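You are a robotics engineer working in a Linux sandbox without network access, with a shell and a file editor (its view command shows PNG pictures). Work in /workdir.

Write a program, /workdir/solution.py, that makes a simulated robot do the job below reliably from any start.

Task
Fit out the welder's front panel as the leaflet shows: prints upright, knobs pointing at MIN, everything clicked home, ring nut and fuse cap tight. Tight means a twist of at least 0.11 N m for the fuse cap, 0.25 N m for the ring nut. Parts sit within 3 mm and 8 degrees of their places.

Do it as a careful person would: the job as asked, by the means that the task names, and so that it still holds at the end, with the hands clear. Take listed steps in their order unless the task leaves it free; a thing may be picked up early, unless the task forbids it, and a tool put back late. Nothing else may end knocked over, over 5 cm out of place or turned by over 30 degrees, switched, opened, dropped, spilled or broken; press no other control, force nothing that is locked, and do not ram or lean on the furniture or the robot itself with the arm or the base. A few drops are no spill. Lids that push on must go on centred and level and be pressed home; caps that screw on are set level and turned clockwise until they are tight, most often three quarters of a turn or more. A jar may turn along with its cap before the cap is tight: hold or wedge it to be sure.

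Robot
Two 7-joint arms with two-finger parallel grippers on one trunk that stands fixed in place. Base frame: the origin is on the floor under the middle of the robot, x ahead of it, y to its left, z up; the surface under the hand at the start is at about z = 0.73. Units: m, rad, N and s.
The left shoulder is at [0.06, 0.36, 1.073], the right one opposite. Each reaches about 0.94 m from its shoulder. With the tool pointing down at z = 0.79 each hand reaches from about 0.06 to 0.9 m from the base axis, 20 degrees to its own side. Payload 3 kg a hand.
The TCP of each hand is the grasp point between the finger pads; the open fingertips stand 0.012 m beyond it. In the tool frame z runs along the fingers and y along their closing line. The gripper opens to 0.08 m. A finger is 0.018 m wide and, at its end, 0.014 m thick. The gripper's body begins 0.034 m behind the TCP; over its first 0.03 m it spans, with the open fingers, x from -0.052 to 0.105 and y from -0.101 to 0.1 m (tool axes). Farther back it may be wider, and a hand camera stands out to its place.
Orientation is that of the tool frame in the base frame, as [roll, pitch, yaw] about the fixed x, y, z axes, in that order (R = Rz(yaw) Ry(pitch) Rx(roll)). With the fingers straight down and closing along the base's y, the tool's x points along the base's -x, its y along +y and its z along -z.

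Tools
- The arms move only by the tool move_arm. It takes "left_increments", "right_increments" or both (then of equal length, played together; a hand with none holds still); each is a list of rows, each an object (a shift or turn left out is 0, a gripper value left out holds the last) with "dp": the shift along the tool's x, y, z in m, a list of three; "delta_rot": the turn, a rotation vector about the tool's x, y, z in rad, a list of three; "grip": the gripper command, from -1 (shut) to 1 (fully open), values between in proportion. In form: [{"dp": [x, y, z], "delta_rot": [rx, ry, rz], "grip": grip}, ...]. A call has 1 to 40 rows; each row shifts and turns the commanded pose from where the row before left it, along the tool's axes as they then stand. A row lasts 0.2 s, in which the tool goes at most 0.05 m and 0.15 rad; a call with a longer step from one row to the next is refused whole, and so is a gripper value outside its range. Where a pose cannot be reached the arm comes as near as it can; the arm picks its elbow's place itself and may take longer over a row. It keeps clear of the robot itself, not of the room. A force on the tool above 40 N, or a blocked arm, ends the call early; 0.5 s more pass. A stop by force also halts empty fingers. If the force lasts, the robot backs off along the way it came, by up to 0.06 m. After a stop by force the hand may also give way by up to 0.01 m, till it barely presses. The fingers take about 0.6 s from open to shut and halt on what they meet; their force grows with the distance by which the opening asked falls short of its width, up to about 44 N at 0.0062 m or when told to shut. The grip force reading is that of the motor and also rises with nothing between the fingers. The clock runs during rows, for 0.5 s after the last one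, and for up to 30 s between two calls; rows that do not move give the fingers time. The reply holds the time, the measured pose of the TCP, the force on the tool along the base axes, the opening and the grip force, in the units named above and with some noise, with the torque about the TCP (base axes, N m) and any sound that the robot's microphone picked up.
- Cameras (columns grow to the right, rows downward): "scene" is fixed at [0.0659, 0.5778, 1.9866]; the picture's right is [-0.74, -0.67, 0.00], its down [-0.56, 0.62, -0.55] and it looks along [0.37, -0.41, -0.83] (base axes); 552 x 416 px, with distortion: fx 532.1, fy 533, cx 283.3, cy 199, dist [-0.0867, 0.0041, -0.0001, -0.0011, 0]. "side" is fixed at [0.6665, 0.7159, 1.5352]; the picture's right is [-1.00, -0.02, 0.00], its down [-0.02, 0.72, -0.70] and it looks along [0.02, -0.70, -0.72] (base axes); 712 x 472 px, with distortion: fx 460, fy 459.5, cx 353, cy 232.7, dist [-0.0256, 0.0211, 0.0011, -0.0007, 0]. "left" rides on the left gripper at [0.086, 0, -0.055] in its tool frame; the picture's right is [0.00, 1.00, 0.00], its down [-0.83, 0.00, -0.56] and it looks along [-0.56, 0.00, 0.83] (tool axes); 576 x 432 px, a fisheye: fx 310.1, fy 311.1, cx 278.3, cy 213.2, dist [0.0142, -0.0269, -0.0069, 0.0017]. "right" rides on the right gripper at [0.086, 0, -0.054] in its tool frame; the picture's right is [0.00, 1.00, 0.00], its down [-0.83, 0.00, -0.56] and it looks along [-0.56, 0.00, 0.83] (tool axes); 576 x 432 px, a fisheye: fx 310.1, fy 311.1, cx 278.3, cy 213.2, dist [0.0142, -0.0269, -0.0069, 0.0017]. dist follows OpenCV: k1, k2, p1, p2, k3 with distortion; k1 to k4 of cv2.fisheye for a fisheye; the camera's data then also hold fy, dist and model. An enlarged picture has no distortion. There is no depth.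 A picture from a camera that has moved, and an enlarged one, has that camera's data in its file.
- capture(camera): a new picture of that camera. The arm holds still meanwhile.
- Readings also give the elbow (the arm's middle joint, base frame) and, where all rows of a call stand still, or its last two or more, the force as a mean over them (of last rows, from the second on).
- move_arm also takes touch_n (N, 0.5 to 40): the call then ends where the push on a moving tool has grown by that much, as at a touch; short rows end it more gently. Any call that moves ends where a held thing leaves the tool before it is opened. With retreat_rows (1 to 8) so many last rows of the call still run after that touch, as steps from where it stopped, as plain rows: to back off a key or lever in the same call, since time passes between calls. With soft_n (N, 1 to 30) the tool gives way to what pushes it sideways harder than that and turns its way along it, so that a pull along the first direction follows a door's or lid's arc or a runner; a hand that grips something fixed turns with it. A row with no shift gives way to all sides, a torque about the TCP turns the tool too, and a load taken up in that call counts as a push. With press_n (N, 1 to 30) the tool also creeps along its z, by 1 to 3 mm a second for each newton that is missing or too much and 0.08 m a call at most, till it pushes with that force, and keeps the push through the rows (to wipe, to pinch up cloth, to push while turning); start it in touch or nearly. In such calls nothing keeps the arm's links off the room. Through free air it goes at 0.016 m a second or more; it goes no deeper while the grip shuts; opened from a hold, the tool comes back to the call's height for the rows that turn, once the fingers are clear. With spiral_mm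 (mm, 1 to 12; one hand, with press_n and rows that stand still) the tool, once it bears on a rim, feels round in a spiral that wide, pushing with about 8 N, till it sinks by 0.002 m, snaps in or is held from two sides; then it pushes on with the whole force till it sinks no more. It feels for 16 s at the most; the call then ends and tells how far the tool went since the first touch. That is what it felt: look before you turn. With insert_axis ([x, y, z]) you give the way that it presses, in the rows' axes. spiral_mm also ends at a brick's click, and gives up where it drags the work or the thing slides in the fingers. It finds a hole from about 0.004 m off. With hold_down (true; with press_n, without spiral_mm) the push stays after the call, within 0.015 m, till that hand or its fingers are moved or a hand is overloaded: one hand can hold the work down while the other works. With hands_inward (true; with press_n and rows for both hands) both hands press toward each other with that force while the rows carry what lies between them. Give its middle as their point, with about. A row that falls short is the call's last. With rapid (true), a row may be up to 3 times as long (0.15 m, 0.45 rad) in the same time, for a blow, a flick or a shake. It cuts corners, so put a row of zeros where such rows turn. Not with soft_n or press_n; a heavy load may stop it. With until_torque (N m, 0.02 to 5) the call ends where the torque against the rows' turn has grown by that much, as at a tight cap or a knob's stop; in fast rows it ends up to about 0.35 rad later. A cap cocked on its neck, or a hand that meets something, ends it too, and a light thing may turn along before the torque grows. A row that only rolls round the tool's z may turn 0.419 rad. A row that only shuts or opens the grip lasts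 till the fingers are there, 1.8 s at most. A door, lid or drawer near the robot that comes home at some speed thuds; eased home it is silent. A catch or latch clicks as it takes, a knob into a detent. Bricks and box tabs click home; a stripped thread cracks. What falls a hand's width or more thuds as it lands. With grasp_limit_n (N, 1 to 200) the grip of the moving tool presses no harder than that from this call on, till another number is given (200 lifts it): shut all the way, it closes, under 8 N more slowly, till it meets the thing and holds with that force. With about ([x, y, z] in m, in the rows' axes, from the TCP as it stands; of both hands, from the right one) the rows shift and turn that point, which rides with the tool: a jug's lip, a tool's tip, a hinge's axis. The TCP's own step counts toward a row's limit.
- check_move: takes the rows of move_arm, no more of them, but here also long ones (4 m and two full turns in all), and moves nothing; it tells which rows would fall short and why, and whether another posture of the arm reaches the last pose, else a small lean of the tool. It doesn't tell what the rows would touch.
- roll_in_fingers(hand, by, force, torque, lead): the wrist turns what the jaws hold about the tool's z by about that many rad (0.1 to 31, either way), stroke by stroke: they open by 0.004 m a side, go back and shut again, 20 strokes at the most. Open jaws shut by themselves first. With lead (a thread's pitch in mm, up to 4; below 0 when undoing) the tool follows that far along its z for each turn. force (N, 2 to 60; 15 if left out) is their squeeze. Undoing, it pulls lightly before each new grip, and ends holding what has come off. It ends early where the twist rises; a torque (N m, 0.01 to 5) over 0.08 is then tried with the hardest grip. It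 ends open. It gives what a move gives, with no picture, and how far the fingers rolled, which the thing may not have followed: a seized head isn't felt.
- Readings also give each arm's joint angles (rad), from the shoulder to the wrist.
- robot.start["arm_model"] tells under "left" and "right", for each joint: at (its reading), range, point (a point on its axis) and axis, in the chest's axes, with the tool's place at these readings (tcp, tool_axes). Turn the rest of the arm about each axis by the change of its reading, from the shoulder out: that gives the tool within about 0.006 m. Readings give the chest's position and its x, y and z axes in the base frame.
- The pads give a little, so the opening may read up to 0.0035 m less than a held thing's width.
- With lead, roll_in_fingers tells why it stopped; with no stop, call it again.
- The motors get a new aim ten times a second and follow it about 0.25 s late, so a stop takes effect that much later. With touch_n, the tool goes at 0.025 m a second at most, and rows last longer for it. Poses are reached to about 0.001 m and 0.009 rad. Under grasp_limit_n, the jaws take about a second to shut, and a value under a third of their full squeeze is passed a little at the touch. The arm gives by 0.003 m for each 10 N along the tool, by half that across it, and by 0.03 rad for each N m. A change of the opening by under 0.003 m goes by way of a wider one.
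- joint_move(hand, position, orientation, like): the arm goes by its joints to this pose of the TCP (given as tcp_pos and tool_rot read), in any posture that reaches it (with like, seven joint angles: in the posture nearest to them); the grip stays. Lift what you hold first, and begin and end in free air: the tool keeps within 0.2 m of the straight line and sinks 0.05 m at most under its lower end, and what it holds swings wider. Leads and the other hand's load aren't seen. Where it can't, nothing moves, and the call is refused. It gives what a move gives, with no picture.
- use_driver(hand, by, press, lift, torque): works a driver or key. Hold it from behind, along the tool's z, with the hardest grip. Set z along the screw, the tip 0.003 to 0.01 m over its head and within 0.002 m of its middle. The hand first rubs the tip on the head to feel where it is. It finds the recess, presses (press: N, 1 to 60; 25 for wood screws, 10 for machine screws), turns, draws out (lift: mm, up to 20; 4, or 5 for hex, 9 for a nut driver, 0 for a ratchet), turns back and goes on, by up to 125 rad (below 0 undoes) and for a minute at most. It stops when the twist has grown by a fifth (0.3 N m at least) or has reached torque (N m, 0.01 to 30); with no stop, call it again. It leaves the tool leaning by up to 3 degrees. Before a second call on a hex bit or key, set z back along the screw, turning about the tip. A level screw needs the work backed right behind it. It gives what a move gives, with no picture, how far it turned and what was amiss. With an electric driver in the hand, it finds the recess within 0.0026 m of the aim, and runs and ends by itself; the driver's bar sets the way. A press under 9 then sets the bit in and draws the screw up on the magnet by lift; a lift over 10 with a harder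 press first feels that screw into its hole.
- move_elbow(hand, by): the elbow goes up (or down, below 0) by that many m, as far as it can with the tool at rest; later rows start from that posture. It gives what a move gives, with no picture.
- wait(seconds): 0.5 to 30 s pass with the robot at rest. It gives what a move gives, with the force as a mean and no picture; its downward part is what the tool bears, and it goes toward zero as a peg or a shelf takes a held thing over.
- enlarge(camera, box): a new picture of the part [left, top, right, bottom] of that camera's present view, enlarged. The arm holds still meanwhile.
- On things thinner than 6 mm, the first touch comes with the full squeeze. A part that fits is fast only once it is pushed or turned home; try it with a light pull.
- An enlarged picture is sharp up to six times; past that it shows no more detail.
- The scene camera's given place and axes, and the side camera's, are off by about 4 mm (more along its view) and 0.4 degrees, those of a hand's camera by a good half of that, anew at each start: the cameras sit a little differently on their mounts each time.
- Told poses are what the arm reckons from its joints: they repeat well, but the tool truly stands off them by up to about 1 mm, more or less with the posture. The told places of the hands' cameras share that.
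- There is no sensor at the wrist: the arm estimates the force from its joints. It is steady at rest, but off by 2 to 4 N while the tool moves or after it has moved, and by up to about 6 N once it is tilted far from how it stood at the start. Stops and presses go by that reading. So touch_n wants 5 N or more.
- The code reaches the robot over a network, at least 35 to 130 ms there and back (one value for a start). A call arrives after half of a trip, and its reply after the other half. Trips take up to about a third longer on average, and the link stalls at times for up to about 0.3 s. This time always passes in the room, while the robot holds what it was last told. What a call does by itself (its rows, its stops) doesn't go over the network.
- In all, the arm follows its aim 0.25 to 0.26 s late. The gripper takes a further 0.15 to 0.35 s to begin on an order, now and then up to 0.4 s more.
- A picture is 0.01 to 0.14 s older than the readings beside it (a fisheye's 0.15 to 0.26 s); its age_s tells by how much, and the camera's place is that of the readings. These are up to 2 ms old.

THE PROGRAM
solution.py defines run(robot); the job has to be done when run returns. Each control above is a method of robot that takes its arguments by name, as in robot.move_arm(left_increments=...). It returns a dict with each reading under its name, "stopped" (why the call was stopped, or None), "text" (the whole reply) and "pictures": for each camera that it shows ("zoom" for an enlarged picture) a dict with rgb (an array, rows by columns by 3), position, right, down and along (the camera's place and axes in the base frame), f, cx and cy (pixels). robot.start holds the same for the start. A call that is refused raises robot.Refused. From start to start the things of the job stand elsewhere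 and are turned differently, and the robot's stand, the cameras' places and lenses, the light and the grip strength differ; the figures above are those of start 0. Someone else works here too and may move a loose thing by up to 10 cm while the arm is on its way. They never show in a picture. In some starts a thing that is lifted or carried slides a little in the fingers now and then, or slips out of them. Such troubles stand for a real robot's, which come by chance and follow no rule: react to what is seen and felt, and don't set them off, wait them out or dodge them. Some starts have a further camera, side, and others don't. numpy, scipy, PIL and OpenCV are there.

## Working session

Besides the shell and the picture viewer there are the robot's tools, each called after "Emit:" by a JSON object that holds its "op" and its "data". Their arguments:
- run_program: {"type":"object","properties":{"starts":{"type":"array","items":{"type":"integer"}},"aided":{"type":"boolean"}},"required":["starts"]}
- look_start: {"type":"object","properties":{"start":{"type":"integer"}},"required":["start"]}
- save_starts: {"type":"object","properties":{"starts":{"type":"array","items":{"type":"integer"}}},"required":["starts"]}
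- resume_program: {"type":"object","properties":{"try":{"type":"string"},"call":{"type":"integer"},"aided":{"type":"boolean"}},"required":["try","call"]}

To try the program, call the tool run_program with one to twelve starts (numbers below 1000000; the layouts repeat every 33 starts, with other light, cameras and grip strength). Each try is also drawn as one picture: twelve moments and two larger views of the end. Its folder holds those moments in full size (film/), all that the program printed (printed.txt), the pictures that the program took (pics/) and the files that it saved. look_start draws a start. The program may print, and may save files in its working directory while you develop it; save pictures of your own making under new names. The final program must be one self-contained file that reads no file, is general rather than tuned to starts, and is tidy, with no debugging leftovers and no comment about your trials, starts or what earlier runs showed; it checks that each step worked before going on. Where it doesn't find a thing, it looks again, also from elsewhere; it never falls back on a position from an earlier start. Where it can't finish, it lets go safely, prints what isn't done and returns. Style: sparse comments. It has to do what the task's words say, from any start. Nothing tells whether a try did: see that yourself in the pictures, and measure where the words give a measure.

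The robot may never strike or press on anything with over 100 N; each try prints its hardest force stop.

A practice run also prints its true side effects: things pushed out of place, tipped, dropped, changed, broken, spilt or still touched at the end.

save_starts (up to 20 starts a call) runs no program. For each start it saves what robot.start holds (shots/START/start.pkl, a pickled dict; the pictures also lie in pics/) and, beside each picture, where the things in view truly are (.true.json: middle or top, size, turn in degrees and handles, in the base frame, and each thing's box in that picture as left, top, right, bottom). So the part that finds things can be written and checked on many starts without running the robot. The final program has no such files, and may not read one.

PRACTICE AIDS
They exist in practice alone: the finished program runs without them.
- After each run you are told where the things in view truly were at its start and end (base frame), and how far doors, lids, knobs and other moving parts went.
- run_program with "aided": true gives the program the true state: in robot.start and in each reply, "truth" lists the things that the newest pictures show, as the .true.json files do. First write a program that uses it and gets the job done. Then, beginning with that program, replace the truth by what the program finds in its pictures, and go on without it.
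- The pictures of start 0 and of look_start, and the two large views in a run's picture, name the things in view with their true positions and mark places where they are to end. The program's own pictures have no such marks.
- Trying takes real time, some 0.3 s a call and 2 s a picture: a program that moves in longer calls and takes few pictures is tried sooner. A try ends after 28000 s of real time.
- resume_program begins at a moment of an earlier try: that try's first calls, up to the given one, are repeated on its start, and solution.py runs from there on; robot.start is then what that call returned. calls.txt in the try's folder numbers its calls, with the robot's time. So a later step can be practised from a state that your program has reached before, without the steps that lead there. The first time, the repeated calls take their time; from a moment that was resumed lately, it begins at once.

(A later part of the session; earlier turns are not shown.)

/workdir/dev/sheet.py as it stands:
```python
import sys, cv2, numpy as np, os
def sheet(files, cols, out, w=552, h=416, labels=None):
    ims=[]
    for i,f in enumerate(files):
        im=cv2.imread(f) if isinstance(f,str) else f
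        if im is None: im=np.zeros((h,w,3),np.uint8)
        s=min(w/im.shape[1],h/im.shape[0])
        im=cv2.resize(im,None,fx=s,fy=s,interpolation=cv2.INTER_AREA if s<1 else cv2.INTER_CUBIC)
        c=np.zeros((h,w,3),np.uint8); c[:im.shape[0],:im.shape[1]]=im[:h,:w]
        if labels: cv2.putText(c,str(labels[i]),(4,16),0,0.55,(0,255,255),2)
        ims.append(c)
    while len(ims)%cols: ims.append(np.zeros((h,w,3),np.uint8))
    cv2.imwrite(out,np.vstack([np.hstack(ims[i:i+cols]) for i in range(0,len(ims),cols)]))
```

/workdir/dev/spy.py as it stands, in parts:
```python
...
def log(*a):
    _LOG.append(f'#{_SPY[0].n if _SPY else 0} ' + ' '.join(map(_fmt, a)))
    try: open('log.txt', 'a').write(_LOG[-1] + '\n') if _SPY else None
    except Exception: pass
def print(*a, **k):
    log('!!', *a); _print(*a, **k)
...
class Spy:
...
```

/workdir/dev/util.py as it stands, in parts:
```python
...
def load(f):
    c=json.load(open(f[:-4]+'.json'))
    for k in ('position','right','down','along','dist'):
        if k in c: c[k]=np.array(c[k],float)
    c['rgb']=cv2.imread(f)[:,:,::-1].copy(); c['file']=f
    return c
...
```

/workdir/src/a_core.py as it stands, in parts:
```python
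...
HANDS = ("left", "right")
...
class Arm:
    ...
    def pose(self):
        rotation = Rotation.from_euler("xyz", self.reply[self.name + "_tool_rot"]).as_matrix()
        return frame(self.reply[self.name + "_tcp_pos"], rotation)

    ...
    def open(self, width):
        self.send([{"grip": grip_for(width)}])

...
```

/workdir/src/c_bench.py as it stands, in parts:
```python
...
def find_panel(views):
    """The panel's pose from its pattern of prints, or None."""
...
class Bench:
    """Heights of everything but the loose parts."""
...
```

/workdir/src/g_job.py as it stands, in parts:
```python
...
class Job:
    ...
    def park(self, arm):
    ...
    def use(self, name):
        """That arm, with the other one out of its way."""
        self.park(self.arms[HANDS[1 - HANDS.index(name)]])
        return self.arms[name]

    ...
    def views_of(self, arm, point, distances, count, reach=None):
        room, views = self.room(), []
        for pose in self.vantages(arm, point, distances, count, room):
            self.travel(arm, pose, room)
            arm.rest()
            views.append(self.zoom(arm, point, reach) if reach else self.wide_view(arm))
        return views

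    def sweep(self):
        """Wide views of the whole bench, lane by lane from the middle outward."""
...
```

```bash
cd /workdir; cat dev/spy.py dev/off.py dev/build.sh; ls runs | tail -30; nproc; free -g
```

```text
# ---- development only
import time as _time, pickle as _pickle
DEBUG = {}
TRUTH = {}
_LOG = []
_T0 = _time.time()
_SPY = []
_print = print
np.set_printoptions(precision=4, suppress=True, linewidth=200)
def _fmt(a):
    if isinstance(a, np.ndarray): return '[' + ' '.join(f'{x:.1f}' if np.abs(a).max() > 1.3 or a.size > 3 or np.abs(a).max() < .3 and 0 else f'{x:.4g}' for x in np.round(a.ravel(), 4)) + ']'
    if isinstance(a, (list, tuple)): return '[' + ', '.join(map(_fmt, a)) + ']'
    if isinstance(a, float): return f'{a:.4g}'
    return str(a)
def log(*a):
    _LOG.append(f'#{_SPY[0].n if _SPY else 0} ' + ' '.join(map(_fmt, a)))
    try: open('log.txt', 'a').write(_LOG[-1] + '\n') if _SPY else None
    except Exception: pass
def print(*a, **k):
    log('!!', *a); _print(*a, **k)
def _truth(part):
    return TRUTH.get('panel fuse' if part.name == 'fuse' else part.name)
def describe(g):
    t = _truth(g.part); s = f'{g.agreement * 100:.0f}/{g.colour * 100:.0f}/w{g.worth:.0f}'
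    tl = tilt_of(g.pose) / DEG
    m = apply(g.pose, g.part.shape.middle)
    if t is None: return s + f'@{m[0]:.3f},{m[1]:.3f}' + (f',T{tl:.0f}' if tl > .5 else '')
    e = (m - t['centre']) * 1000
    s += f' e{e[0]:.1f},{e[1]:.1f}' + (f',z{e[2]:.1f}' if abs(e[2]) > 1 else '') if np.linalg.norm(e) < 20 else f' FAR@{m[0]:.3f},{m[1]:.3f}'
    if tl > .5 or t['tilt']: s += f" T{tl:.0f}/{t['tilt']}"
    elif g.shape.turned: s += f" y{wrap(lean_and_yaw(g.pose[:3, :3])[1] - t['yaw'] * DEG) / DEG:.1f}"
    return s
def truth_in_hand(part, pose):
    t = _truth(part)
    if t is None: return ''
    return (np.array(t['centre']) - apply(pose, part.shape.middle)) * 1000, 'tilt', t['tilt'], 'yaw', t['yaw']
class Spy:
    def __init__(s, robot):
        s.r, s.n, s.start, s.Refused, s.pics = robot, 0, robot.start, robot.Refused, []
        _SPY.append(s); s.take(robot.start); s.last = robot.start
    def take(s, r):
        for t in r.get('truth') or []: TRUTH[t['name']] = t
    def __getattr__(s, name):
        f = getattr(s.r, name)
        def call(**k):
            r = f(**k); s.n += 1
            if name in ('capture', 'enlarge'):
                s.take(r); h = k['camera']
                if h in HANDS:
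                    a = s.job.arms[h]
                    s.pics.append(dict(n=s.n, hand=h, kind=name, pose=a.pose, opening=a.opening, correction=a.correction.copy(), hues=np.median(a.mat_hues or [MAT_HUES], 0), truth={t['name']: t for t in r.get('truth') or []}))
            elif name != 'check_move':
                s.last = r
                if r.get('heard') and 'spiral_mm' not in k or r['stopped'] and 'spiral_mm' not in k and name == 'move_arm': log('  .', name, r.get('heard'), r['stopped'])
            return r
        return call
    def finish(s):
        job = s.job
        try:
            _pickle.dump(dict(pics=s.pics, panel=job.panel, panels=job.panels, bench={k: (v.astype(np.float16) if k == 'floor' and 0 else v) for k, v in vars(job.bench).items()}), open('data.pkl', 'wb'))
        except Exception as e: _print('dump', e)
        _print(f"calls {s.n} clock {s.last['clock']:.0f} real {_time.time() - _T0:.0f}")
import sys,glob,json,pickle,os
import numpy as np,cv2
cv2.setNumThreads(1)
sys.path.insert(0,'/workdir/dev')
from sheet import sheet
for f in sorted(glob.glob('/workdir/src/*.py')): exec(compile(open(f).read(),f,'exec'))
exec(open('/workdir/dev/spy.py').read()); print=_print
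np.set_printoptions(precision=3,suppress=True,linewidth=170)
def loadpic(f):
    c=json.load(open(f[:-4]+'.json')); c['rgb']=cv2.imread(f)[:,:,::-1].copy(); return c
def files(run): return sorted(glob.glob(f'/workdir/runs/{run}/pics/*.png'),key=lambda f:int(f.split('/')[-1].split('_')[0]))
MOUNT=frame([0.086,0,-0.0545],np.array([[0,1,0],[-0.8277,0,-0.5612],[-0.5612,0,0.8277]]).T)
class Fake:
    def __init__(s,name): s.name=name; s.correction=np.zeros(6); s.opening=.08; s.mat_hues=[]
def survey(start):
    run=f'011_start{start}'; log=pickle.load(open(f'/workdir/runs/{run}/log.pkl','rb'))
    fs=[f for f in files(run) if not f.split('/')[-1].startswith('000')]
    V=[];truth={}; arms={h:Fake(h) for h in HANDS}
    for f,r in zip(fs,log):
        h=f.split('_')[-1][:-4]; a=arms[h]
        p=loadpic(f); a.pose=camera_frame(p)@inverse(MOUNT)
        V.append(View(p,a)); truth.update({t['name']:t for t in r['truth']})
    return V,truth
STARTS=[33,35,37,38,39,50,51,52,53,57,59,60]
def save(im,f='a.png'): cv2.imwrite('/workdir/view/'+f,np.ascontiguousarray(im[...,::-1]) if im.ndim==3 else im)
def up(im): return np.ascontiguousarray(im[::-1,::-1])
def tile(ims,cols):
    h=max(i.shape[0] for i in ims); w=max(i.shape[1] for i in ims); out=[]
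    for i in ims:
        if i.ndim==2: i=np.dstack([i]*3)
        c=np.zeros((h,w,3),np.uint8); c[:i.shape[0],:i.shape[1]]=i; out.append(c)
    while len(out)%cols: out.append(np.zeros((h,w,3),np.uint8))
    return np.vstack([np.hstack(out[i:i+cols]) for i in range(0,len(out),cols)])
HE0={'right':np.array([1.65,-3.15,-0.39,-1.61,1.36,-2.65])/1000,'left':np.array([1.12,-0.52,-5.34,-2.14,-1.06,0.71])/1000}
def mkview(f,h,opening=.08,he=None,hues=None):
    a=Fake(h); p=loadpic(f); a.pose=camera_frame(p)@inverse(MOUNT); a.opening=opening
    if he is not None: a.correction=he
    if hues is not None: a.mat_hues=list(hues)
    return View(p,a)
def overlay(v,shape,pose,size=300,rad=None,g=.7):
    c=apply(pose,shape.middle); d=v.position-c; d/=np.linalg.norm(d); x=np.cross(v.pose[:3,1],d); x/=np.linalg.norm(x)
    plane=frame(c,np.column_stack([x,np.cross(d,x),d])); rad=rad or shape.radius*1.35
    p=Patch(v,plane,rad,rad*2/size); off=(np.indices(p.seen.shape)[::-1]-p.half)*p.cell
    im,ok=v.resample(v.rgb,apply(plane,np.dstack([*off,0*off[0]]))); im=(255*(im/255.)**g).astype(np.uint8); im[~ok,0]=np.minimum(im[~ok,0].astype(int)+40,255)
    L=p.render(shape,pose); e=(L!=np.roll(L,1,0))|(L!=np.roll(L,1,1)); im[e]=(255,0,255); return im[:size,:size][:,::-1].copy()
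def label(im,t,y=14): im=np.ascontiguousarray(im); cv2.putText(im,t,(3,y),0,.45,(255,255,0),1,cv2.LINE_AA); return im
PARTS={p.name:p for p in leaflet_steps()}; PARTS['panel fuse']=PARTS['fuse']
def truepose(t): return frame([*t['centre'][:2],t['foot_top_z'][0]],yawed(t['yaw']*DEG))
class Run:
    def __init__(s,run):
        s.dir=glob.glob(f'/workdir/runs/{run}*')[0]; d=pickle.load(open(s.dir+'/data.pkl','rb')); s.__dict__.update(d)
        fs=[f for f in files(s.dir.split('/')[-1]) if not f.split('/')[-1].startswith('000')]
        assert len(fs)==len(s.pics),(len(fs),len(s.pics))
        s.by={p['n']:dict(p,file=f) for p,f in zip(s.pics,fs)}
        s.B=Bench.__new__(Bench); s.B.__dict__.update(d['bench'])
    def view(s,n):
        p=s.by[n]; a=Fake(p['hand']); a.pose=p['pose']; a.opening=p['opening']; a.correction=p['correction']; a.mat_hues=[p['hues']]*9
        return View(loadpic(p['file']),a)
    def before(s,n,k): return [m for m in s.by if m<=n][-k:]
    def im(s,n,size=380,g=.7): return label(cv2.resize((255*(cv2.imread(s.by[n]['file'])[...,::-1]/255.)**g).astype(np.uint8),(size,size),interpolation=cv2.INTER_AREA),str(n))
#!/bin/bash
# build.sh [final]
cd /workdir
if [ "$1" = final ]; then cat src/*.py | grep -v '#DEV' | python3 -c "
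import sys; s=sys.stdin.read(); print(s.replace('    job = Job(robot)\n        job.run()','    Job(robot).run()'),end='')" > solution.py
else cat src/*.py dev/spy.py $2 > solution.py; fi
python3 -m py_compile solution.py && wc -l solution.py
003_start2
004_start0
005_start0
006_start0
007_start0
008_start11
008_start17
008_start19
008_start21
008_start26
008_start4
008_start5
008_start6
009_start0
010_start0
011_start33
011_start35
011_start37
011_start38
011_start39
011_start50
011_start51
011_start52
011_start53
011_start57
011_start59
011_start60
012_start34
012_start36
2
               total        used        free      shared  buff/cache   available
Mem:               3           0           3           0           0           3
Swap:              0           0           0
```

```bash
cd /workdir; cut -c1-260 runs/012_start34/log.txt | head -150
```

```text
#88 panel [0.6606 -0.0203 0.771] -89.78 arms [-0.103 -0.2827 -0.2647] [[0.3 0.0 0.1 2.3 -4.7 -0.8], [2.1 0.1 2.3 -4.5 2.1 -2.9]]
#88 search vom:80/98/w1372 e0.5,-2.7 y0.3 amm:72/97/w1301 e0.5,-1.4 y-0.6 gar:75/89/w1047 e1.1,-1.5 y1.0 por:77/96/w925 e0.7,-1.6 y2.1 rel:54/74/w102 e0.3,0.4 ovl:64/91/w241 e1.1,-1.0 inb:98/98/w1247 e1.4,0.4 toc:81/93/w1138 e-0.2,-1.0 y41.0 rin:79/78/w1483 e0
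#95 inspect volt meter right 2 [volt meter:85/94/w5211 e1.7,0.2 y0.5, power rocker:63/67/w1441 FAR@0.495,0.225 y65.0]
#96 plan volt meter right final 0.9 pitch 10 at [0.0 0.0 31.6] w 49 open 61 rel 61 goal [0.7263 0.0683 0.7542] tilt 0
#99 last look 90/94/w2452 e0.8,0.2 y0.7 moved [-0.8606 0.0163 0] alone [-0.3923 0.1619 0]
#107 grip 48.3 of 49.0 [-1.1, 1.3, -0.1]
#113 in hand volt meter [[-1.5 1.1 -0.1], tilt, 0, yaw, -90]
#119 insert [1.052 -0.4695 0.0035] snap  or is held from two sides; the commanded pose is now the measured one 48.3 [-1, 0, 1.7]
#123 mounted 62/97/w869 e0.3,0.3,z2.3 y-0.0 dz 2.2 yaw -0.3
#130 inspect amp meter left 2 [amp meter:70/87/w3136 e-0.2,-0.4 y-0.0, speed knob:36/63/w207 FAR@0.774,0.235 T6/0]
#131 check left left hand would fall short: row 12, 13 (row 12: joint 1 at its end (1 is at the shoulder); short by 0.038 m and 0.0 rad; another posture of the arm reaches the last pose)
#131 !! there is no way to take the amp meter
#132 check left left hand would fall short: row 12, 13 (row 12: joint 1 at its end (1 is at the shoulder); short by 0.038 m and 0.0 rad; another posture of the arm reaches the last pose)
#132 !! there is no way to take the amp meter
#133 check left left hand would fall short: row 12, 13 (row 12: joint 1 at its end (1 is at the shoulder); short by 0.038 m and 0.0 rad; another posture of the arm reaches the last pose)
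#133 !! there is no way to take the amp meter
#134 check left left hand would fall short: row 12, 13 (row 12: joint 1 at its end (1 is at the shoulder); short by 0.038 m and 0.0 rad; another posture of the arm reaches the last pose)
#134 !! there is no way to take the amp meter
#135 check left left hand would fall short: row 12, 13 (row 12: joint 1 at its end (1 is at the shoulder); short by 0.038 m and 0.0 rad; another posture of the arm reaches the last pose)
#135 !! there is no way to take the amp meter
#136 check left left hand would fall short: row 12, 13 (row 12: joint 1 at its end (1 is at the shoulder); short by 0.038 m and 0.0 rad; another posture of the arm reaches the last pose)
#136 !! there is no way to take the amp meter
#137 check left left hand would fall short: row 12, 13 (row 12: joint 1 at its end (1 is at the shoulder); short by 0.038 m and 0.0 rad; another posture of the arm reaches the last pose)
#137 !! there is no way to take the amp meter
#137 !! not done: the amp meter
#146 inspect gas rocker left 3 [gas rocker:92/94/w4662 e0.7,-0.9 y0.7, fuse cap:80/82/w1801 FAR@0.862,0.315 y89.8, gas rocker:93/93/w4668 e0.7,-0.8 T1/0, fuse cap:83/83/w1464 FAR@0.859,0.312 T133/0]
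#147 plan gas rocker left stage 3.7 pitch 15 at [0.0 0.0 24.0] w 25 open 37 rel 37 goal [0.45 -0.04 0.73] tilt 0
#150 last look 99/99/w2235 e0.9,-0.7 T1/0 moved [0.0251 0.0455 0.0337] alone [0.1288 -0.0218 0]
#158 grip 24.5 of 24.6 [1.8, 2.1, 0.7]
#161 put down [0.1 0.5 1.2] None
#173 inspect gas rocker right 3 [gas rocker:93/93/w4820 e1.5,0.5 y-0.7, power rocker:36/-25/w8 FAR@0.449,-0.038 y-52.5, gas rocker:94/93/w4945 e1.6,0.5 T1/0, power rocker:65/-20/w17 FAR@0.449,-0.038 T177/0]
#174 plan gas rocker right stage 2.9 pitch 0 at [0.0 0.0 24.0] w 32 open 44 rel 44 goal [0.45 -0.04 0.73] tilt 0
#177 last look 96/93/w1764 e1.7,0.3 T1/0 moved [-0.0084 -0.1344 -0.1701] alone [0 0 0]
#185 grip 31.5 of 31.6 [-0.9, 0.1, 0]
#188 put down [-0.1 0.9 0.8] None
#199 inspect gas rocker right 3 [gas rocker:92/90/w4879 e1.8,0.6 y0.3, power rocker:25/-47/w4 FAR@0.451,-0.039 y-4.2, gas rocker:92/91/w4938 e1.4,0.2 T2/0, power rocker:57/-13/w13 FAR@0.450,-0.039 T168/0]
#201 plan gas rocker left stage 2.9 pitch 0 at [0.0 0.0 24.0] w 32 open 44 rel 44 goal [0.45 -0.04 0.73] tilt 0
#204 last look 94/91/w1678 e1.0,-0.8,z1.1 T2/0 moved [0.1241 -1.136 1.113] alone [0.109 -0.2545 0]
#212 grip 31.2 of 31.6 [2, 0.7, 1]
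#215   . move_arm None stopped in row 5 (left hand): the force on the tool changed by as much as was asked; the commanded pose now lies on the row's line, as far along as the tool got
#216 put down [-0.2 -0.1 1.9] None
#228 inspect gas rocker right 3 [gas rocker:90/89/w4696 e0.5,-0.4 y2.0, power rocker:25/-48/w4 FAR@0.450,-0.039 y-5.6, gas rocker:93/92/w5079 e0.7,-0.1 T1/0, power rocker:61/-27/w16 FAR@0.450,-0.039 T169/0]
#230 plan gas rocker left stage 2.9 pitch 0 at [0.0 0.0 24.0] w 32 open 44 rel 44 goal [0.45 -0.04 0.73] tilt 0
#233 last look 95/93/w1731 e0.4,-1.5 T2/0 moved [0.2 -1.7 1.1] alone [0 0 0]
#241 grip 31.5 of 31.6 [2.5, 1.2, -0.1]
#244 put down [0.6 -0.6 0.7] None
#256 inspect gas rocker right 3 [gas rocker:93/91/w5031 e1.7,-0.1 y0.8, power rocker:26/-48/w4 FAR@0.451,-0.039 y-7.5, gas rocker:93/92/w5104 e1.4,-0.3 T2/0, power rocker:58/-25/w14 FAR@0.450,-0.039 T167/0]
#258 plan gas rocker left stage 2.9 pitch 0 at [0.0 0.0 24.0] w 32 open 44 rel 44 goal [0.45 -0.04 0.73] tilt 0
#261 last look 95/92/w1706 e1.1,-1.2 T2/0 moved [0.1078 -1.087 0.8691] alone [0 0 0]
#269 grip 31.5 of 31.6 [2.1, 1.2, 1.2]
#272 put down [0.4 -0.1 1] None
#284 inspect gas rocker right 3 [gas rocker:92/90/w4940 e1.5,-0.0 y1.1, power rocker:26/-48/w4 FAR@0.451,-0.038 y-5.6, gas rocker:92/91/w5035 e1.3,-0.1 T1/0, power rocker:53/-22/w12 FAR@0.450,-0.038 T168/0]
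#286 plan gas rocker left stage 2.9 pitch 0 at [0.0 0.0 24.0] w 32 open 44 rel 44 goal [0.45 -0.04 0.73] tilt 0
#289 last look 95/94/w1757 e0.7,-1.1 T1/0 moved [-0.2359 -1.151 1.213] alone [0.0541 -0.1183 0]
#296 grip 31.5 of 31.6 [2.1, 1.2, 0.9]
#299   . move_arm None stopped in row 5 (left hand): the force on the tool changed by as much as was asked; the commanded pose now lies on the row's line, as far along as the tool got
#300 put down [-0.3 -0.3 1] None
#312 inspect gas rocker right 3 [gas rocker:93/91/w5114 e1.7,-0.2 y0.3, power rocker:27/-48/w5 FAR@0.450,-0.039 y-6.6, gas rocker:93/92/w5164 e1.6,-0.4 T1/0, power rocker:57/-22/w14 FAR@0.450,-0.039 T169/0]
#314 plan gas rocker left stage 2.9 pitch 0 at [0.0 0.0 24.0] w 32 open 44 rel 44 goal [0.45 -0.04 0.73] tilt 0
#317 last look 94/93/w1702 e1.2,-1.1 T1/0 moved [0.0107 -0.631 1.125] alone [-0.0277 -0.2413 0]
#325 grip 31.5 of 31.6 [0.7, 1.6, 2.8]
#328 put down [0.2 0.2 1.2] None
#330 !! not done: the gas rocker
#336 inspect power rocker left 2 [power rocker:86/92/w3716 e0.5,-0.9 y1.0, voltage knob:56/77/w849 FAR@0.670,0.436 y102.6]
#337 check left left hand would fall short: row 7, 8 (row 7: joint 1 at its end (1 is at the shoulder); short by 0.114 m and 0.017 rad; another posture of the arm reaches the last pose)
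#338 check left left hand would fall short: row 12, 13 (row 12: joint 1 at its end (1 is at the shoulder); short by 0.114 m and 0.017 rad; another posture of the arm reaches the last pose)
#338 !! there is no way to take the power rocker
#339 check left left hand would fall short: row 7, 8 (row 7: joint 1 at its end (1 is at the shoulder); short by 0.114 m and 0.017 rad; another posture of the arm reaches the last pose)
#340 check left left hand would fall short: row 12, 13 (row 12: joint 1 at its end (1 is at the shoulder); short by 0.114 m and 0.017 rad; another posture of the arm reaches the last pose)
#340 !! there is no way to take the power rocker
#341 check left left hand would fall short: row 7, 8 (row 7: joint 1 at its end (1 is at the shoulder); short by 0.114 m and 0.017 rad; another posture of the arm reaches the last pose)
#342 check left left hand would fall short: row 12, 13 (row 12: joint 1 at its end (1 is at the shoulder); short by 0.114 m and 0.017 rad; another posture of the arm reaches the last pose)
#342 !! there is no way to take the power rocker
#343 check left left hand would fall short: row 7, 8 (row 7: joint 1 at its end (1 is at the shoulder); short by 0.114 m and 0.017 rad; another posture of the arm reaches the last pose)
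#344 check left left hand would fall short: row 12, 13 (row 12: joint 1 at its end (1 is at the shoulder); short by 0.114 m and 0.017 rad; another posture of the arm reaches the last pose)
#344 !! there is no way to take the power rocker
#345 check left left hand would fall short: row 7, 8 (row 7: joint 1 at its end (1 is at the shoulder); short by 0.114 m and 0.017 rad; another posture of the arm reaches the last pose)
#346 check left left hand would fall short: row 12, 13 (row 12: joint 1 at its end (1 is at the shoulder); short by 0.114 m and 0.017 rad; another posture of the arm reaches the last pose)
#346 !! there is no way to take the power rocker
#347 check left left hand would fall short: row 7, 8 (row 7: joint 1 at its end (1 is at the shoulder); short by 0.114 m and 0.017 rad; another posture of the arm reaches the last pose)
#348 check left left hand would fall short: row 12, 13 (row 12: joint 1 at its end (1 is at the shoulder); short by 0.114 m and 0.017 rad; another posture of the arm reaches the last pose)
#348 !! there is no way to take the power rocker
#349 check left left hand would fall short: row 7, 8 (row 7: joint 1 at its end (1 is at the shoulder); short by 0.114 m and 0.017 rad; another posture of the arm reaches the last pose)
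#350 check left left hand would fall short: row 12, 13 (row 12: joint 1 at its end (1 is at the shoulder); short by 0.114 m and 0.017 rad; another posture of the arm reaches the last pose)
#350 !! there is no way to take the power rocker
#350 !! not done: the power rocker
#357 inspect ready lens right 2 [ready lens:59/89/w620 e0.6,-0.2]
#358 plan ready lens right final 0.2 pitch 0 at [0.0 0.0 30.2] w 16 open 28 rel 28 goal [0.6769 -0.0679 0.7542] tilt 0
#361 last look 56/93/w199 e0.1,0.1 moved [-0.4516 0.2954 0] alone [-0.1906 0.1783 0]
#369 grip 15.8 of 16.3 [-0.3, -0.3, -0.6]
#375 in hand ready lens [[-0.472 -0.0387 -0.0002], tilt, 0, yaw, -43]
#381 insert [-0.4813 -0.2748 -0.616] snap  or is held from two sides; the commanded pose is now the measured one 15.8 [-1.1, 1.5, 1.5]
#385 mounted 31/36/w16 e0.9,0.1 dz -0.9 yaw 76.7
#391 inspect overheat lens right 2 [overheat lens:58/91/w617 e1.5,-0.5]
#392 plan overheat lens right final 0.2 pitch 0 at [0.0 0.0 30.2] w 16 open 28 rel 28 goal [0.6771 -0.1199 0.7542] tilt 0
#395 last look 57/92/w198 e1.3,-0.4 moved [-0.2538 0.0982 0] alone [-0.2277 0.1602 0]
#402 grip 16.0 of 16.3 [-1.9, 0.3, 0.5]
#408 in hand overheat lens [[0.2 1.3 1.6], tilt, 0, yaw, -120]
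#414 insert [-0.885 -0.6752 -1.116] snap  or is held from two sides; the commanded pose is now the measured one 16.0 [-3.2, 0.9, 1.5]
#418 mounted 52/76/w95 e1.1,0.1 dz -0.7 yaw 91.6
#425 inspect insulating bush left 2 [insulating bush:98/98/w4129 e0.7,-0.6]
#426 plan insulating bush left final 0.4 pitch 0 at [0.0 0.0 28.0] w 38 open 50 rel 50 goal [0.6006 -0.0528 0.7657] tilt 0
#429 last look 99/98/w1601 e0.9,-0.6 moved [0.155 -0.0588 0] alone [0 0 0]
#437 grip 38.2 of 38.0 [1, -0.1, 1.2]
#443 in hand insulating bush [[-1.1 1.9 0.1], tilt, 0, yaw, -172]
#449 insert [1.8 -0.4 -1.0] None  or is held from two sides; the commanded pose is now the measured one 38.2 [0.2, 2.8, 2.9]
#453 mounted 97/97/w1213 e-0.4,-1.8,z-1.3 dz -0.9 yaw 115.5
#459 inspect torch connector left 2 [torch connector:48/48/w747 e-0.2,-1.3 y1.5, torch connector:43/43/w366 e-0.5,-1.0,z3.7 T169/0]
#460 plan torch connector left final 0.3 pitch 0 at [0.0 0.0 36.0] w 26 open 38 rel 38 goal [0.6006 -0.0528 0.7697] tilt 0
#463 last look 77/79/w1020 e-0.2,-1.3 y1.9 moved [-0.0543 0.0023 0] alone [-0.0434 -0.1506 0]
#471 grip 25.5 of 25.8 [-0.1, 2, 2.3]
#477 in hand torch connector [[-1.19 -0.629 -0.1002], tilt, 1, yaw, -92]
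#483 insert [1.2 2.8 0.1] None  or is held from two sides; the commanded pose is now the measured one 25.5 [0.8, 1.1, 1.9]
#487 mounted 73/78/w777 e0.6,-1.8 y-5.6 dz 1.2 yaw -7.8
#497 inspect ring nut right 3 [ring nut:86/86/w6066 e0.0,-1.5, fuse cap:62/62/w799 FAR@0.766,-0.347 y20.8, gas rocker:50/30/w287 FAR@0.756,-0.349 y-154.1, gas rocker:94/84/w3384 FAR@0.755,-0.339 T145/0, ring nut:87/86/w4051 e0.1,-0.4 T45/0, fuse cap:59/59/w574
#498 plan ring nut right final 0.5 pitch 0 at [0.0 0.0 20.0] w 51 open 63 rel 64 goal [0.6008 -0.0522 0.7795] tilt 0
#501 last look 88/88/w2407 e0.3,-1.6 moved [0.2301 -0.072 0] alone [0.0286 -0.401 0]
#509 grip 50.0 of 51.1 [-0.8, 0.6, -0.7]
#515 in hand ring nut [[-0.214 0.3032 -1.2], tilt, 0, yaw, 3]
#521 insert [-0.5193 -0.377 1.284] None  or is held from two sides; the commanded pose is now the measured one 50.0 [-2, 1.2, 1.5]
#522 roll 12.01 None None [0.6003 -0.0528 0.7981]
#523 roll 7.051 the twist at the wrist rose to the torque asked for None [0.6001 -0.0532 0.7966]
#527 mounted 13/13/w7 e0.8,-0.2,z-2.1 dz -2.3 yaw 85.5
#536 fuse [100/84/w504 FAR@0.620,-0.379, 87/72/w326 FAR@0.624,-0.370, -6/23/w0 e0.0,-0.7, 24/11/w4 FAR@0.678,-0.363, 74/60/w197 FAR@0.622,-0.372, 11/-2/w0 FAR@0.671,-0.284]
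#545 inspect fuse right 3 [fuse:100/84/w1413 FAR@0.626,-0.372, fuse:37/80/w539 FAR@0.625,-0.373 T6/0, fuse cap:77/74/w1661 e0.7,-1.5 y179.9, fuse:37/80/w544 FAR@0.625,-0.373 T172/0, fuse cap:72/71/w930 e-0.0,-1.1 T179/0]
#546 plan fuse right final 0.1 pitch 0 at [0.0 0.0 35.5] w 5 open 17 rel 17 goal [0.6051 -0.1242 0.7582] tilt 0
#549 last look 71/58/w217 FAR@0.629,-0.368 moved [3.1 3.5 0.0] alone [2.6 0.9 0.0]
#549 !! the fuse has moved
#558 inspect fuse right 3 [fuse:100/84/w1415 FAR@0.626,-0.371, fuse:36/81/w517 FAR@0.625,-0.372 T8/0, fuse cap:77/73/w1650 e0.7,-1.8 y-179.3, fuse:37/81/w538 FAR@0.625,-0.373 T172/0, fuse cap:72/71/w924 e-0.0,-1.1 T179/0]
#559 plan fuse right final 0.1 pitch 0 at [0.0 0.0 35.5] w 5 open 17 rel 17 goal [0.6051 -0.1242 0.7582] tilt 0
#562 last look 63/50/w148 FAR@0.628,-0.367 moved [2.4 3.4 0.0] alone [4.6 -2.4 0.0]
#562 !! the fuse has moved
#571 inspect fuse right 3 [fuse:100/83/w1409 FAR@0.626,-0.374, fuse:36/79/w493 FAR@0.625,-0.372 T7/0, fuse cap:77/73/w1673 e0.8,-1.8 y179.6, fuse:35/80/w518 FAR@0.623,-0.376 T160/0, fuse cap:72/71/w926 e-0.0,-1.2 T179/0]
#572 plan fuse right final 0.1 pitch 0 at [0.0 0.0 35.5] w 5 open 17 rel 17 goal [0.6051 -0.1242 0.7582] tilt 0
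#575 last look 65/52/w168 FAR@0.627,-0.375 moved [1.7 -1.5 0.0] alone [2.4 2.6 0.0]
#575 !! the fuse has moved
#584 inspect fuse right 3 [fuse:100/84/w1425 FAR@0.625,-0.374, fuse:36/81/w537 FAR@0.624,-0.373 T12/0, fuse cap:77/74/w1697 e0.5,-1.5 y-178.0, fuse:36/82/w537 FAR@0.624,-0.372 T167/0, fuse cap:72/71/w933 e-0.1,-1.2 T179/0]
#585 plan fuse right final 0.1 pitch 0 at [0.0 0.0 35.5] w 5 open 17 rel 17 goal [0.6051 -0.1242 0.7582] tilt 0
#588 last look 63/50/w149 FAR@0.628,-0.375 moved [2.6 -1.1 0.0] alone [0 0 0]
#592   . move_arm None stopped in row 4 (right hand): the force on the tool changed by as much as was asked; the commanded pose now lies on the row's line, as far along as the tool got
#592 blocked [-0.4 -0.6 19.5] stopped in row 4 (right hand): the force on the tool changed by as much as was asked; the commanded pose now lies on the row's line, as far along as the tool got
#593 !! the fingers do not get to the fuse
#602 inspect fuse right 3 [fuse:100/84/w1421 FAR@0.626,-0.372, fuse:16/47/w92 FAR@0.625,-0.373, fuse cap:73/69/w1421 e0.7,-1.7 y177.7, fuse:30/77/w368 FAR@0.624,-0.372 T160/0, fuse cap:67/67/w775 e0.0,-1.2 T179/0]
#603 plan fuse right final 0.1 pitch 0 at [0.0 0.0 35.5] w 5 open 17 rel 17 goal [0.6051 -0.1242 0.7582] tilt 0
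#606 last look 68/54/w187 FAR@0.627,-0.374 moved [1.5 -2.3 0.0] alone [3.1 0.8 0.0]
#606 !! the fuse has moved
#615 inspect fuse right 3 [fuse:100/84/w1416 FAR@0.626,-0.371, fuse:37/81/w546 FAR@0.625,-0.373 T6/0, fuse cap:77/75/w1712 e0.6,-1.6 y177.5, fuse:35/84/w551 FAR@0.621,-0.374 T152/0, fuse cap:72/72/w954 e0.0,-1.2 T178/0]
#616 plan fuse right final 0.1 pitch 0 at [0.0 0.0 35.5] w 5 open 17 rel 17 goal [0.6051 -0.1242 0.7582] tilt 0
#619 last look 60/47/w127 FAR@0.626,-0.371 moved [0.4667 0.2917 0] alone [3.4 5.6 0.0]
#619 !! the fuse has moved
```

View /workdir/runs/012_start34/film.png

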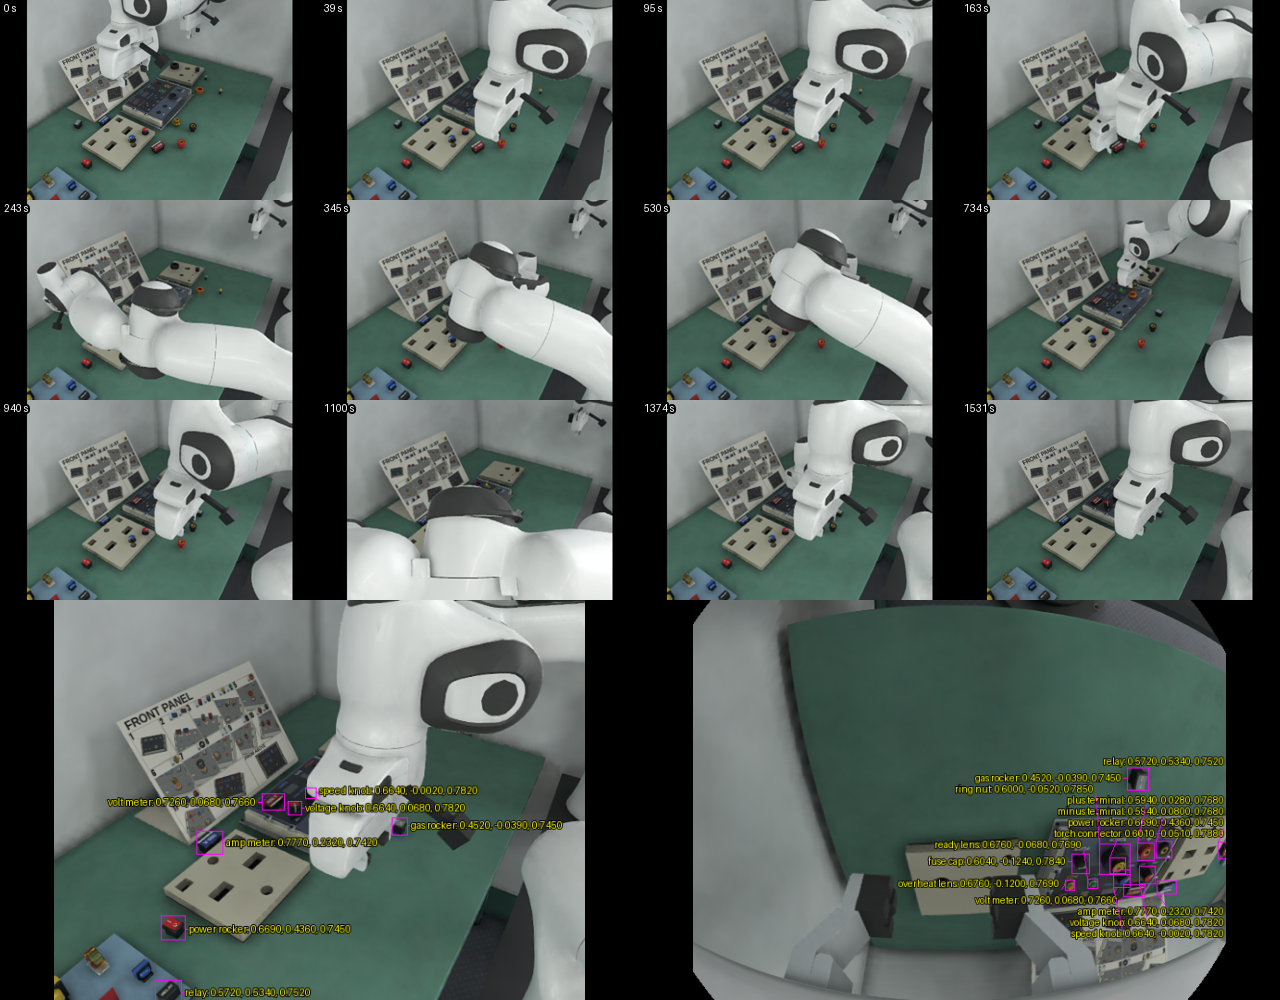

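```bash
cd /workdir; cut -c1-300 runs/012_start34/log.txt | tail -n +151 | head -60; ls runs/012_start34; ls shots | head -50; python3 - <<'E'
import json,glob
f=sorted(glob.glob('/workdir/shots/1/pics/*side.true.json')+glob.glob('/workdir/shots/1/pics/*scene.true.json'))[0]
d=json.load(open(f))
d=d if isinstance(d,list) else d.get('things',d)
for t in d: print({k:v for k,v in t.items() if k not in('box',)})
E
```

```text
#628 inspect fuse right 3 [fuse:100/84/w1406 FAR@0.626,-0.373, fuse:37/81/w554 FAR@0.624,-0.374 T12/0, fuse cap:79/74/w1765 e-0.3,-0.4 y5.9, fuse:35/81/w532 FAR@0.622,-0.375 T159/0, fuse cap:72/71/w939 e0.1,-0.9 T179/0]
#629 plan fuse right final 0.1 pitch 0 at [0.0 0.0 35.5] w 5 open 17 rel 17 goal [0.6051 -0.1242 0.7582] tilt 0
#632 last look 70/57/w206 FAR@0.628,-0.375 moved [1.4 -2.4 0.0] alone [0 0 0]
#636   . move_arm None stopped in row 5 (right hand): the force on the tool changed by as much as was asked; the commanded pose now lies on the row's line, as far along as the tool got
#636 blocked [0.4 -0.2 19.5] stopped in row 5 (right hand): the force on the tool changed by as much as was asked; the commanded pose now lies on the row's line, as far along as the tool got
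#637 !! the fingers do not get to the fuse
#637 !! not done: the fuse
#647 inspect fuse cap left 3 [fuse cap:-38/-42/w0 FAR@0.748,0.776 T48/0, gas rocker:-21/43/w0 FAR@0.743,0.775 T53/0]
#656 inspect fuse cap left 3 [fuse cap:0/33/w0 FAR@0.652,0.786 T89/0]
#668 search amm:70/87/w3136 e-0.2,-0.4 y-0.0 gar:60/60/w216 e-1.8,-0.8 y0.1 por:86/92/w3716 e0.5,-0.9 y1.0 fuf:100/84/w1406 FAR@0.626,-0.373 fuc:29/29/w7 FAR@0.567,0.781 T108/0 plt:73/77/w733 e1.0,-1.4 mit:55/96/w516 e0.5,-1.3 vok:75/94/w501 e0.3,-1.8,z-2.9 y0.1 spk:71/94/w479 e0.3,-2.2,z-2.9 y-5.3
#724 search amm:75/97/w1408 e-0.7,-0.2 y-1.0 gar:86/96/w1060 e0.2,-1.3 y0.0 por:76/96/w890 e0.1,-1.2 y-1.3 fuf:NONE fuc:54/47/w160 e-0.3,-0.7 y1.3 plt:77/82/w882 e-0.1,-0.7 mit:61/96/w647 e0.4,-0.5 vok:76/95/w499 e-0.5,-1.2,z-2.9 y5.5 spk:79/94/w496 e-0.9,-0.8,z-2.9 y-10.6
#733 inspect fuse cap right 3 [fuse cap:83/81/w2009 e0.8,-1.4 y-173.8]
#734 plan fuse cap right final 0.3 pitch 0 at [0.0 0.0 22.0] w 22 open 34 rel 34 goal [0.6051 -0.1242 0.7757] tilt 0
#737 last look 87/84/w801 e0.9,-1.4 y-176.2 moved [0.1271 -0.0616 0] alone [0 0 0]
#745 grip 22.0 of 22.4 [-1.2, 0.5, -0.4]
#751 in hand fuse cap [[-0.3877 0.2586 0.3999], tilt, 2, yaw, 95]
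#757 insert [-1.101 -0.5933 -0.516] None  or is held from two sides; the commanded pose is now the measured one 22.0 [-0.1, 1.2, 0.2]
#758 roll 12.01 None None [0.6039 -0.1251 0.7965]
#759 roll 6.37 the twist at the wrist rose to the torque asked for None [0.604 -0.1252 0.7963]
#763 mounted 10/4/w1 e1.1,-0.2,z-1.4 y4.0 dz -1.7 yaw -160.2
#769 inspect plus terminal right 2 [plus terminal:91/92/w3859 e1.3,-0.2]
#770 plan plus terminal right final 0.3 pitch 0 at [0.0 0.0 31.0] w 31 open 43 rel 43 goal [0.5945 0.0278 0.7542] tilt 0
#773 last look 87/88/w1277 e1.3,-0.7 moved [0.0246 -0.524 0] alone [0.1556 -0.3034 0]
#779 grip 30.5 of 31.1 [0, -0.1, -1]
#785 in hand plus terminal [[-0.7 0.7 -3.0], tilt, 0, yaw, 126]
#791 insert [-0.1 -0.5 1.4] snap  or is held from two sides; the commanded pose is now the measured one 30.5 [-1.8, 1.7, 1]
#795 mounted 91/92/w1126 e0.5,-0.2 dz -2.2 yaw 66.7
#802 inspect minus terminal left 2 [minus terminal:86/88/w3587 e-0.4,0.3]
#803 plan minus terminal left final 0.3 pitch 0 at [0.0 0.0 31.0] w 31 open 43 rel 43 goal [0.5941 0.0792 0.7537] tilt 0
#806 last look 80/91/w1101 e-0.4,0.6 moved [0.0683 0.2537 0] alone [-0.0133 0.0701 0]
#814 grip 31.2 of 31.1 [1.4, -0.7, 1.4]
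#820 in hand minus terminal [[-1.024 -0.1087 -0.5], tilt, 1, yaw, -35]
#823 insert [0.8 1.4 -1.8] snap  or is held from two sides; the commanded pose is now the measured one 31.2 [1.9, 1, 4]
#827 mounted 45/92/w275 e0.1,-0.8,z-1.8 dz -2.5 yaw 72.8
#834 inspect voltage knob right 2 [voltage knob:88/96/w2664 e0.8,-1.1 y1.0, voltage knob:79/84/w1486 e2.6,-1.0,z-2.9 y5.4]
#835 plan voltage knob right final 0.2 pitch 0 at [0.0 0.0 18.0] w 24 open 36 rel 36 goal [0.6643 0.068 0.7732] tilt 0
#838 last look 87/97/w1006 e1.2,-1.0 y-2.4 moved [0.4071 0.0219 0] alone [0.0868 -0.0583 0]
#846 grip 23.5 of 23.5 [-2, 0.2, -0.7]
#852 in hand voltage knob [[-0.1 1.5 0.7], tilt, 1, yaw, -87]
#858 insert [-0.0 -0.9 -3.6] snap  or is held from two sides; the commanded pose is now the measured one 23.5 [-1.1, 0.5, -0.6]
#862 mounted 42/87/w175 e0.3,0.0 y0.2 dz -0.5 yaw 2.9
#869 inspect speed knob left 2 [speed knob:90/96/w2879 e-0.3,0.0 y-0.9, speed knob:76/75/w1251 e-0.5,-0.2,z-2.9 y3.2]
#870 plan speed knob left final 0.2 pitch 0 at [0.0 0.0 18.0] w 23 open 35 rel 35 goal [0.6644 -0.0025 0.7727] tilt 0
#873 last look 88/97/w1022 e-0.2,0.1 y0.3 moved [0.0826 0.0225 0] alone [0 0 0]
#879 grip 23.0 of 23.5 [1.2, 2.7, 2.9]
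#885 in hand speed knob [[-2.0 -0.4 0.7], tilt, 1, yaw, -91]
#891 insert [1.6 1.3 0.6] snap  or is held from two sides; the commanded pose is now the measured one 23.0 [2.5, 0.7, 2.5]
#895 mounted -30/-37/w0 e0.4,-0.5,z-4.8 y-2.5 dz -4.6 yaw -3.7
calls.txt
data.pkl
film
film.png
log.txt
pics
printed.txt
solution.py
0
1
10
11
12
13
14
15
16
17
18
19
2
20
21
22
23
24
25
26
27
28
29
3
30
31
32
33
34
35
36
37
38
39
4
5
6
7
8
9
{'name': 'insulating bush', 'centre': [0.529, -0.212, 0.741], 'size': [0.039, 0.039, 0.022], 'yaw': 168.0, 'tilt': 0, 'foot_top_z': [0.73, 0.752]}
{'name': 'torch connector', 'centre': [0.507, 0.075, 0.748], 'size': [0.036, 0.036, 0.036], 'yaw': 115.0, 'tilt': 0, 'foot_top_z': [0.73, 0.766]}
{'name': 'panel fuse', 'centre': [0.616, -0.301, 0.75], 'size': [0.006, 0.006, 0.032], 'yaw': -86.0, 'tilt': 0, 'foot_top_z': [0.734, 0.766]}
{'name': 'volt meter', 'centre': [0.497, 0.231, 0.742], 'size': [0.049, 0.03, 0.024], 'yaw': 74.0, 'tilt': 0, 'foot_top_z': [0.73, 0.754]}
{'name': 'amp meter', 'centre': [0.777, 0.232, 0.742], 'size': [0.049, 0.03, 0.024], 'yaw': 91.0, 'tilt': 0, 'foot_top_z': [0.73, 0.754]}
{'name': 'gas rocker', 'centre': [0.861, 0.311, 0.745], 'size': [0.025, 0.032, 0.03], 'yaw': -166.0, 'tilt': 0, 'foot_top_z': [0.73, 0.759]}
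{'name': 'power rocker', 'centre': [0.669, 0.436, 0.745], 'size': [0.025, 0.032, 0.03], 'yaw': -83.0, 'tilt': 0, 'foot_top_z': [0.73, 0.759]}
{'name': 'voltage knob', 'centre': [0.578, 0.201, 0.763], 'size': [0.029, 0.029, 0.019], 'yaw': 0.0, 'tilt': 0, 'foot_top_z': [0.754, 0.773]}
{'name': 'speed knob', 'centre': [0.597, 0.263, 0.763], 'size': [0.029, 0.029, 0.019], 'yaw': -152.0, 'tilt': 0, 'foot_top_z': [0.754, 0.773]}
{'name': 'ready lens', 'centre': [0.553, -0.348, 0.745], 'size': [0.017, 0.017, 0.03], 'yaw': -33.0, 'tilt': 0, 'foot_top_z': [0.73, 0.76]}
{'name': 'overheat lens', 'centre': [0.432, -0.258, 0.745], 'size': [0.017, 0.017, 0.03], 'yaw': -111.0, 'tilt': 0, 'foot_top_z': [0.73, 0.76]}
{'name': 'minus terminal', 'centre': [0.432, 0.065, 0.745], 'size': [0.032, 0.032, 0.03], 'yaw': -46.0, 'tilt': 0, 'foot_top_z': [0.73, 0.76]}
{'name': 'plus terminal', 'centre': [0.429, 0.17, 0.745], 'size': [0.032, 0.032, 0.03], 'yaw': 146.0, 'tilt': 0, 'foot_top_z': [0.73, 0.76]}
{'name': 'ring nut', 'centre': [0.755, -0.339, 0.765], 'size': [0.052, 0.052, 0.022], 'yaw': 6.0, 'tilt': 0, 'foot_top_z': [0.754, 0.776]}
{'name': 'fuse cap', 'centre': [0.621, -0.373, 0.765], 'size': [0.023, 0.023, 0.023], 'yaw': -134.0, 'tilt': 0, 'foot_top_z': [0.754, 0.777]}
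{'name': 'control parts board', 'centre': [0.65, 0.28, 0.742], 'size': [0.21, 0.2, 0.024], 'yaw': -90.0, 'tilt': 0, 'foot_top_z': [0.73, 0.754]}
```

```bash
cd /workdir; cat > /tmp/exp1.py <<'E'

def run(robot):
    robot = Spy(robot); job = Job(robot); robot.job = job
    J = lambda r, h: np.round(r[h + '_joint angles'], 2).tolist()
    old = Arm.send
    def send(self, rows, **o):
        r = old(self, rows, **o)
        if len(rows) > 1: log(self.name, len(rows), f"{r['clock']:.0f}", np.round(self.pose[:3,3],2).tolist(), J(r, self.name), np.round(r[self.name + '_elbow'],2).tolist())
        return r
    Arm.send = send
    log(str(robot.start['arm_model']['left'])[:1500])
    views = job.sweep(); panel = find_panel(views); job.bench = Bench(views, panel)
    for name in HANDS[::-1]:
        job.views_of(job.use(name), panel[:3, 3], (0.25, 0.32), 5, 0.14)
    for name in HANDS:
        arm = job.arms[name]
        job.park(arm)
        r = arm.reply = robot.move_elbow(hand=name, by=0.3); log('elbow', r['clock'], J(r, name), r['text'][:200])
        p = arm.pose
        like = [0, -0.7, 0, 2.8, 0, 0.8, 0]
        r = arm.reply = robot.joint_move(hand=name, position=p[:3, 3].tolist(), orientation=list(arm.reply[name + '_tool_rot']), like=like); log('jm', r['clock'], J(r, name), r['text'][:200])
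E
dev/build.sh dev /tmp/exp1.py
```

```text
1920 solution.py
```

Emit:
{"op": "run_program", "data": {"starts": [34], "aided": true}}

```text
start 34: the program ran to its end; ended at 123 s after 93 calls; force stops 0; side effects: none; picture: runs/013_start34/film.png
truly, at the start (base frame, m): insulating bush middle [0.529, -0.212, 0.741], turned 168.0 degrees; torch connector middle [0.507, 0.075, 0.748], turned 115.0 degrees; panel fuse middle [0.616, -0.301, 0.75], turned -86.0 degrees; volt meter middle [0.497, 0.232, 0.742], turned 74.0 degrees; amp meter middle [0.777, 0.232, 0.742], turned 91.0 degrees; gas rocker middle [0.86, 0.312, 0.745], turned -166.0 degrees; power rocker middle [0.669, 0.436, 0.745], turned -83.0 degrees; voltage knob middle [0.578, 0.202, 0.763], turned 0.0 degrees; speed knob middle [0.597, 0.263, 0.763], turned -152.0 degrees; ready lens middle [0.554, -0.348, 0.745], turned -33.0 degrees; overheat lens middle [0.432, -0.258, 0.745], turned -111.0 degrees; minus terminal middle [0.432, 0.065, 0.745], turned -46.0 degrees; plus terminal middle [0.429, 0.17, 0.745], turned 146.0 degrees; ring nut middle [0.755, -0.338, 0.765], turned 6.0 degrees; fuse cap middle [0.621, -0.372, 0.765], turned -134.0 degrees; torch parts board middle [0.695, -0.326, 0.742], turned -86.0 degrees
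truly, at the end (base frame, m): insulating bush middle [0.529, -0.212, 0.741], turned 168.0 degrees; torch connector middle [0.507, 0.075, 0.748], turned 115.0 degrees; volt meter middle [0.497, 0.232, 0.742], turned 74.0 degrees; amp meter middle [0.777, 0.232, 0.742], turned 91.0 degrees; gas rocker middle [0.86, 0.312, 0.745], turned -166.0 degrees; power rocker middle [0.669, 0.436, 0.745], turned -83.0 degrees; voltage knob middle [0.578, 0.202, 0.763], turned 0.0 degrees; speed knob middle [0.597, 0.263, 0.763], turned -152.0 degrees; ready lens middle [0.554, -0.348, 0.745], turned -33.0 degrees; overheat lens middle [0.432, -0.258, 0.745], turned -111.0 degrees; minus terminal middle [0.432, 0.065, 0.745], turned -46.0 degrees; plus terminal middle [0.429, 0.17, 0.745], turned 146.0 degrees; ring nut middle [0.755, -0.338, 0.765], turned 6.0 degrees; fuse cap middle [0.621, -0.372, 0.765], turned -134.0 degrees; relay middle [0.572, 0.534, 0.752], turned -90.0 degrees
```

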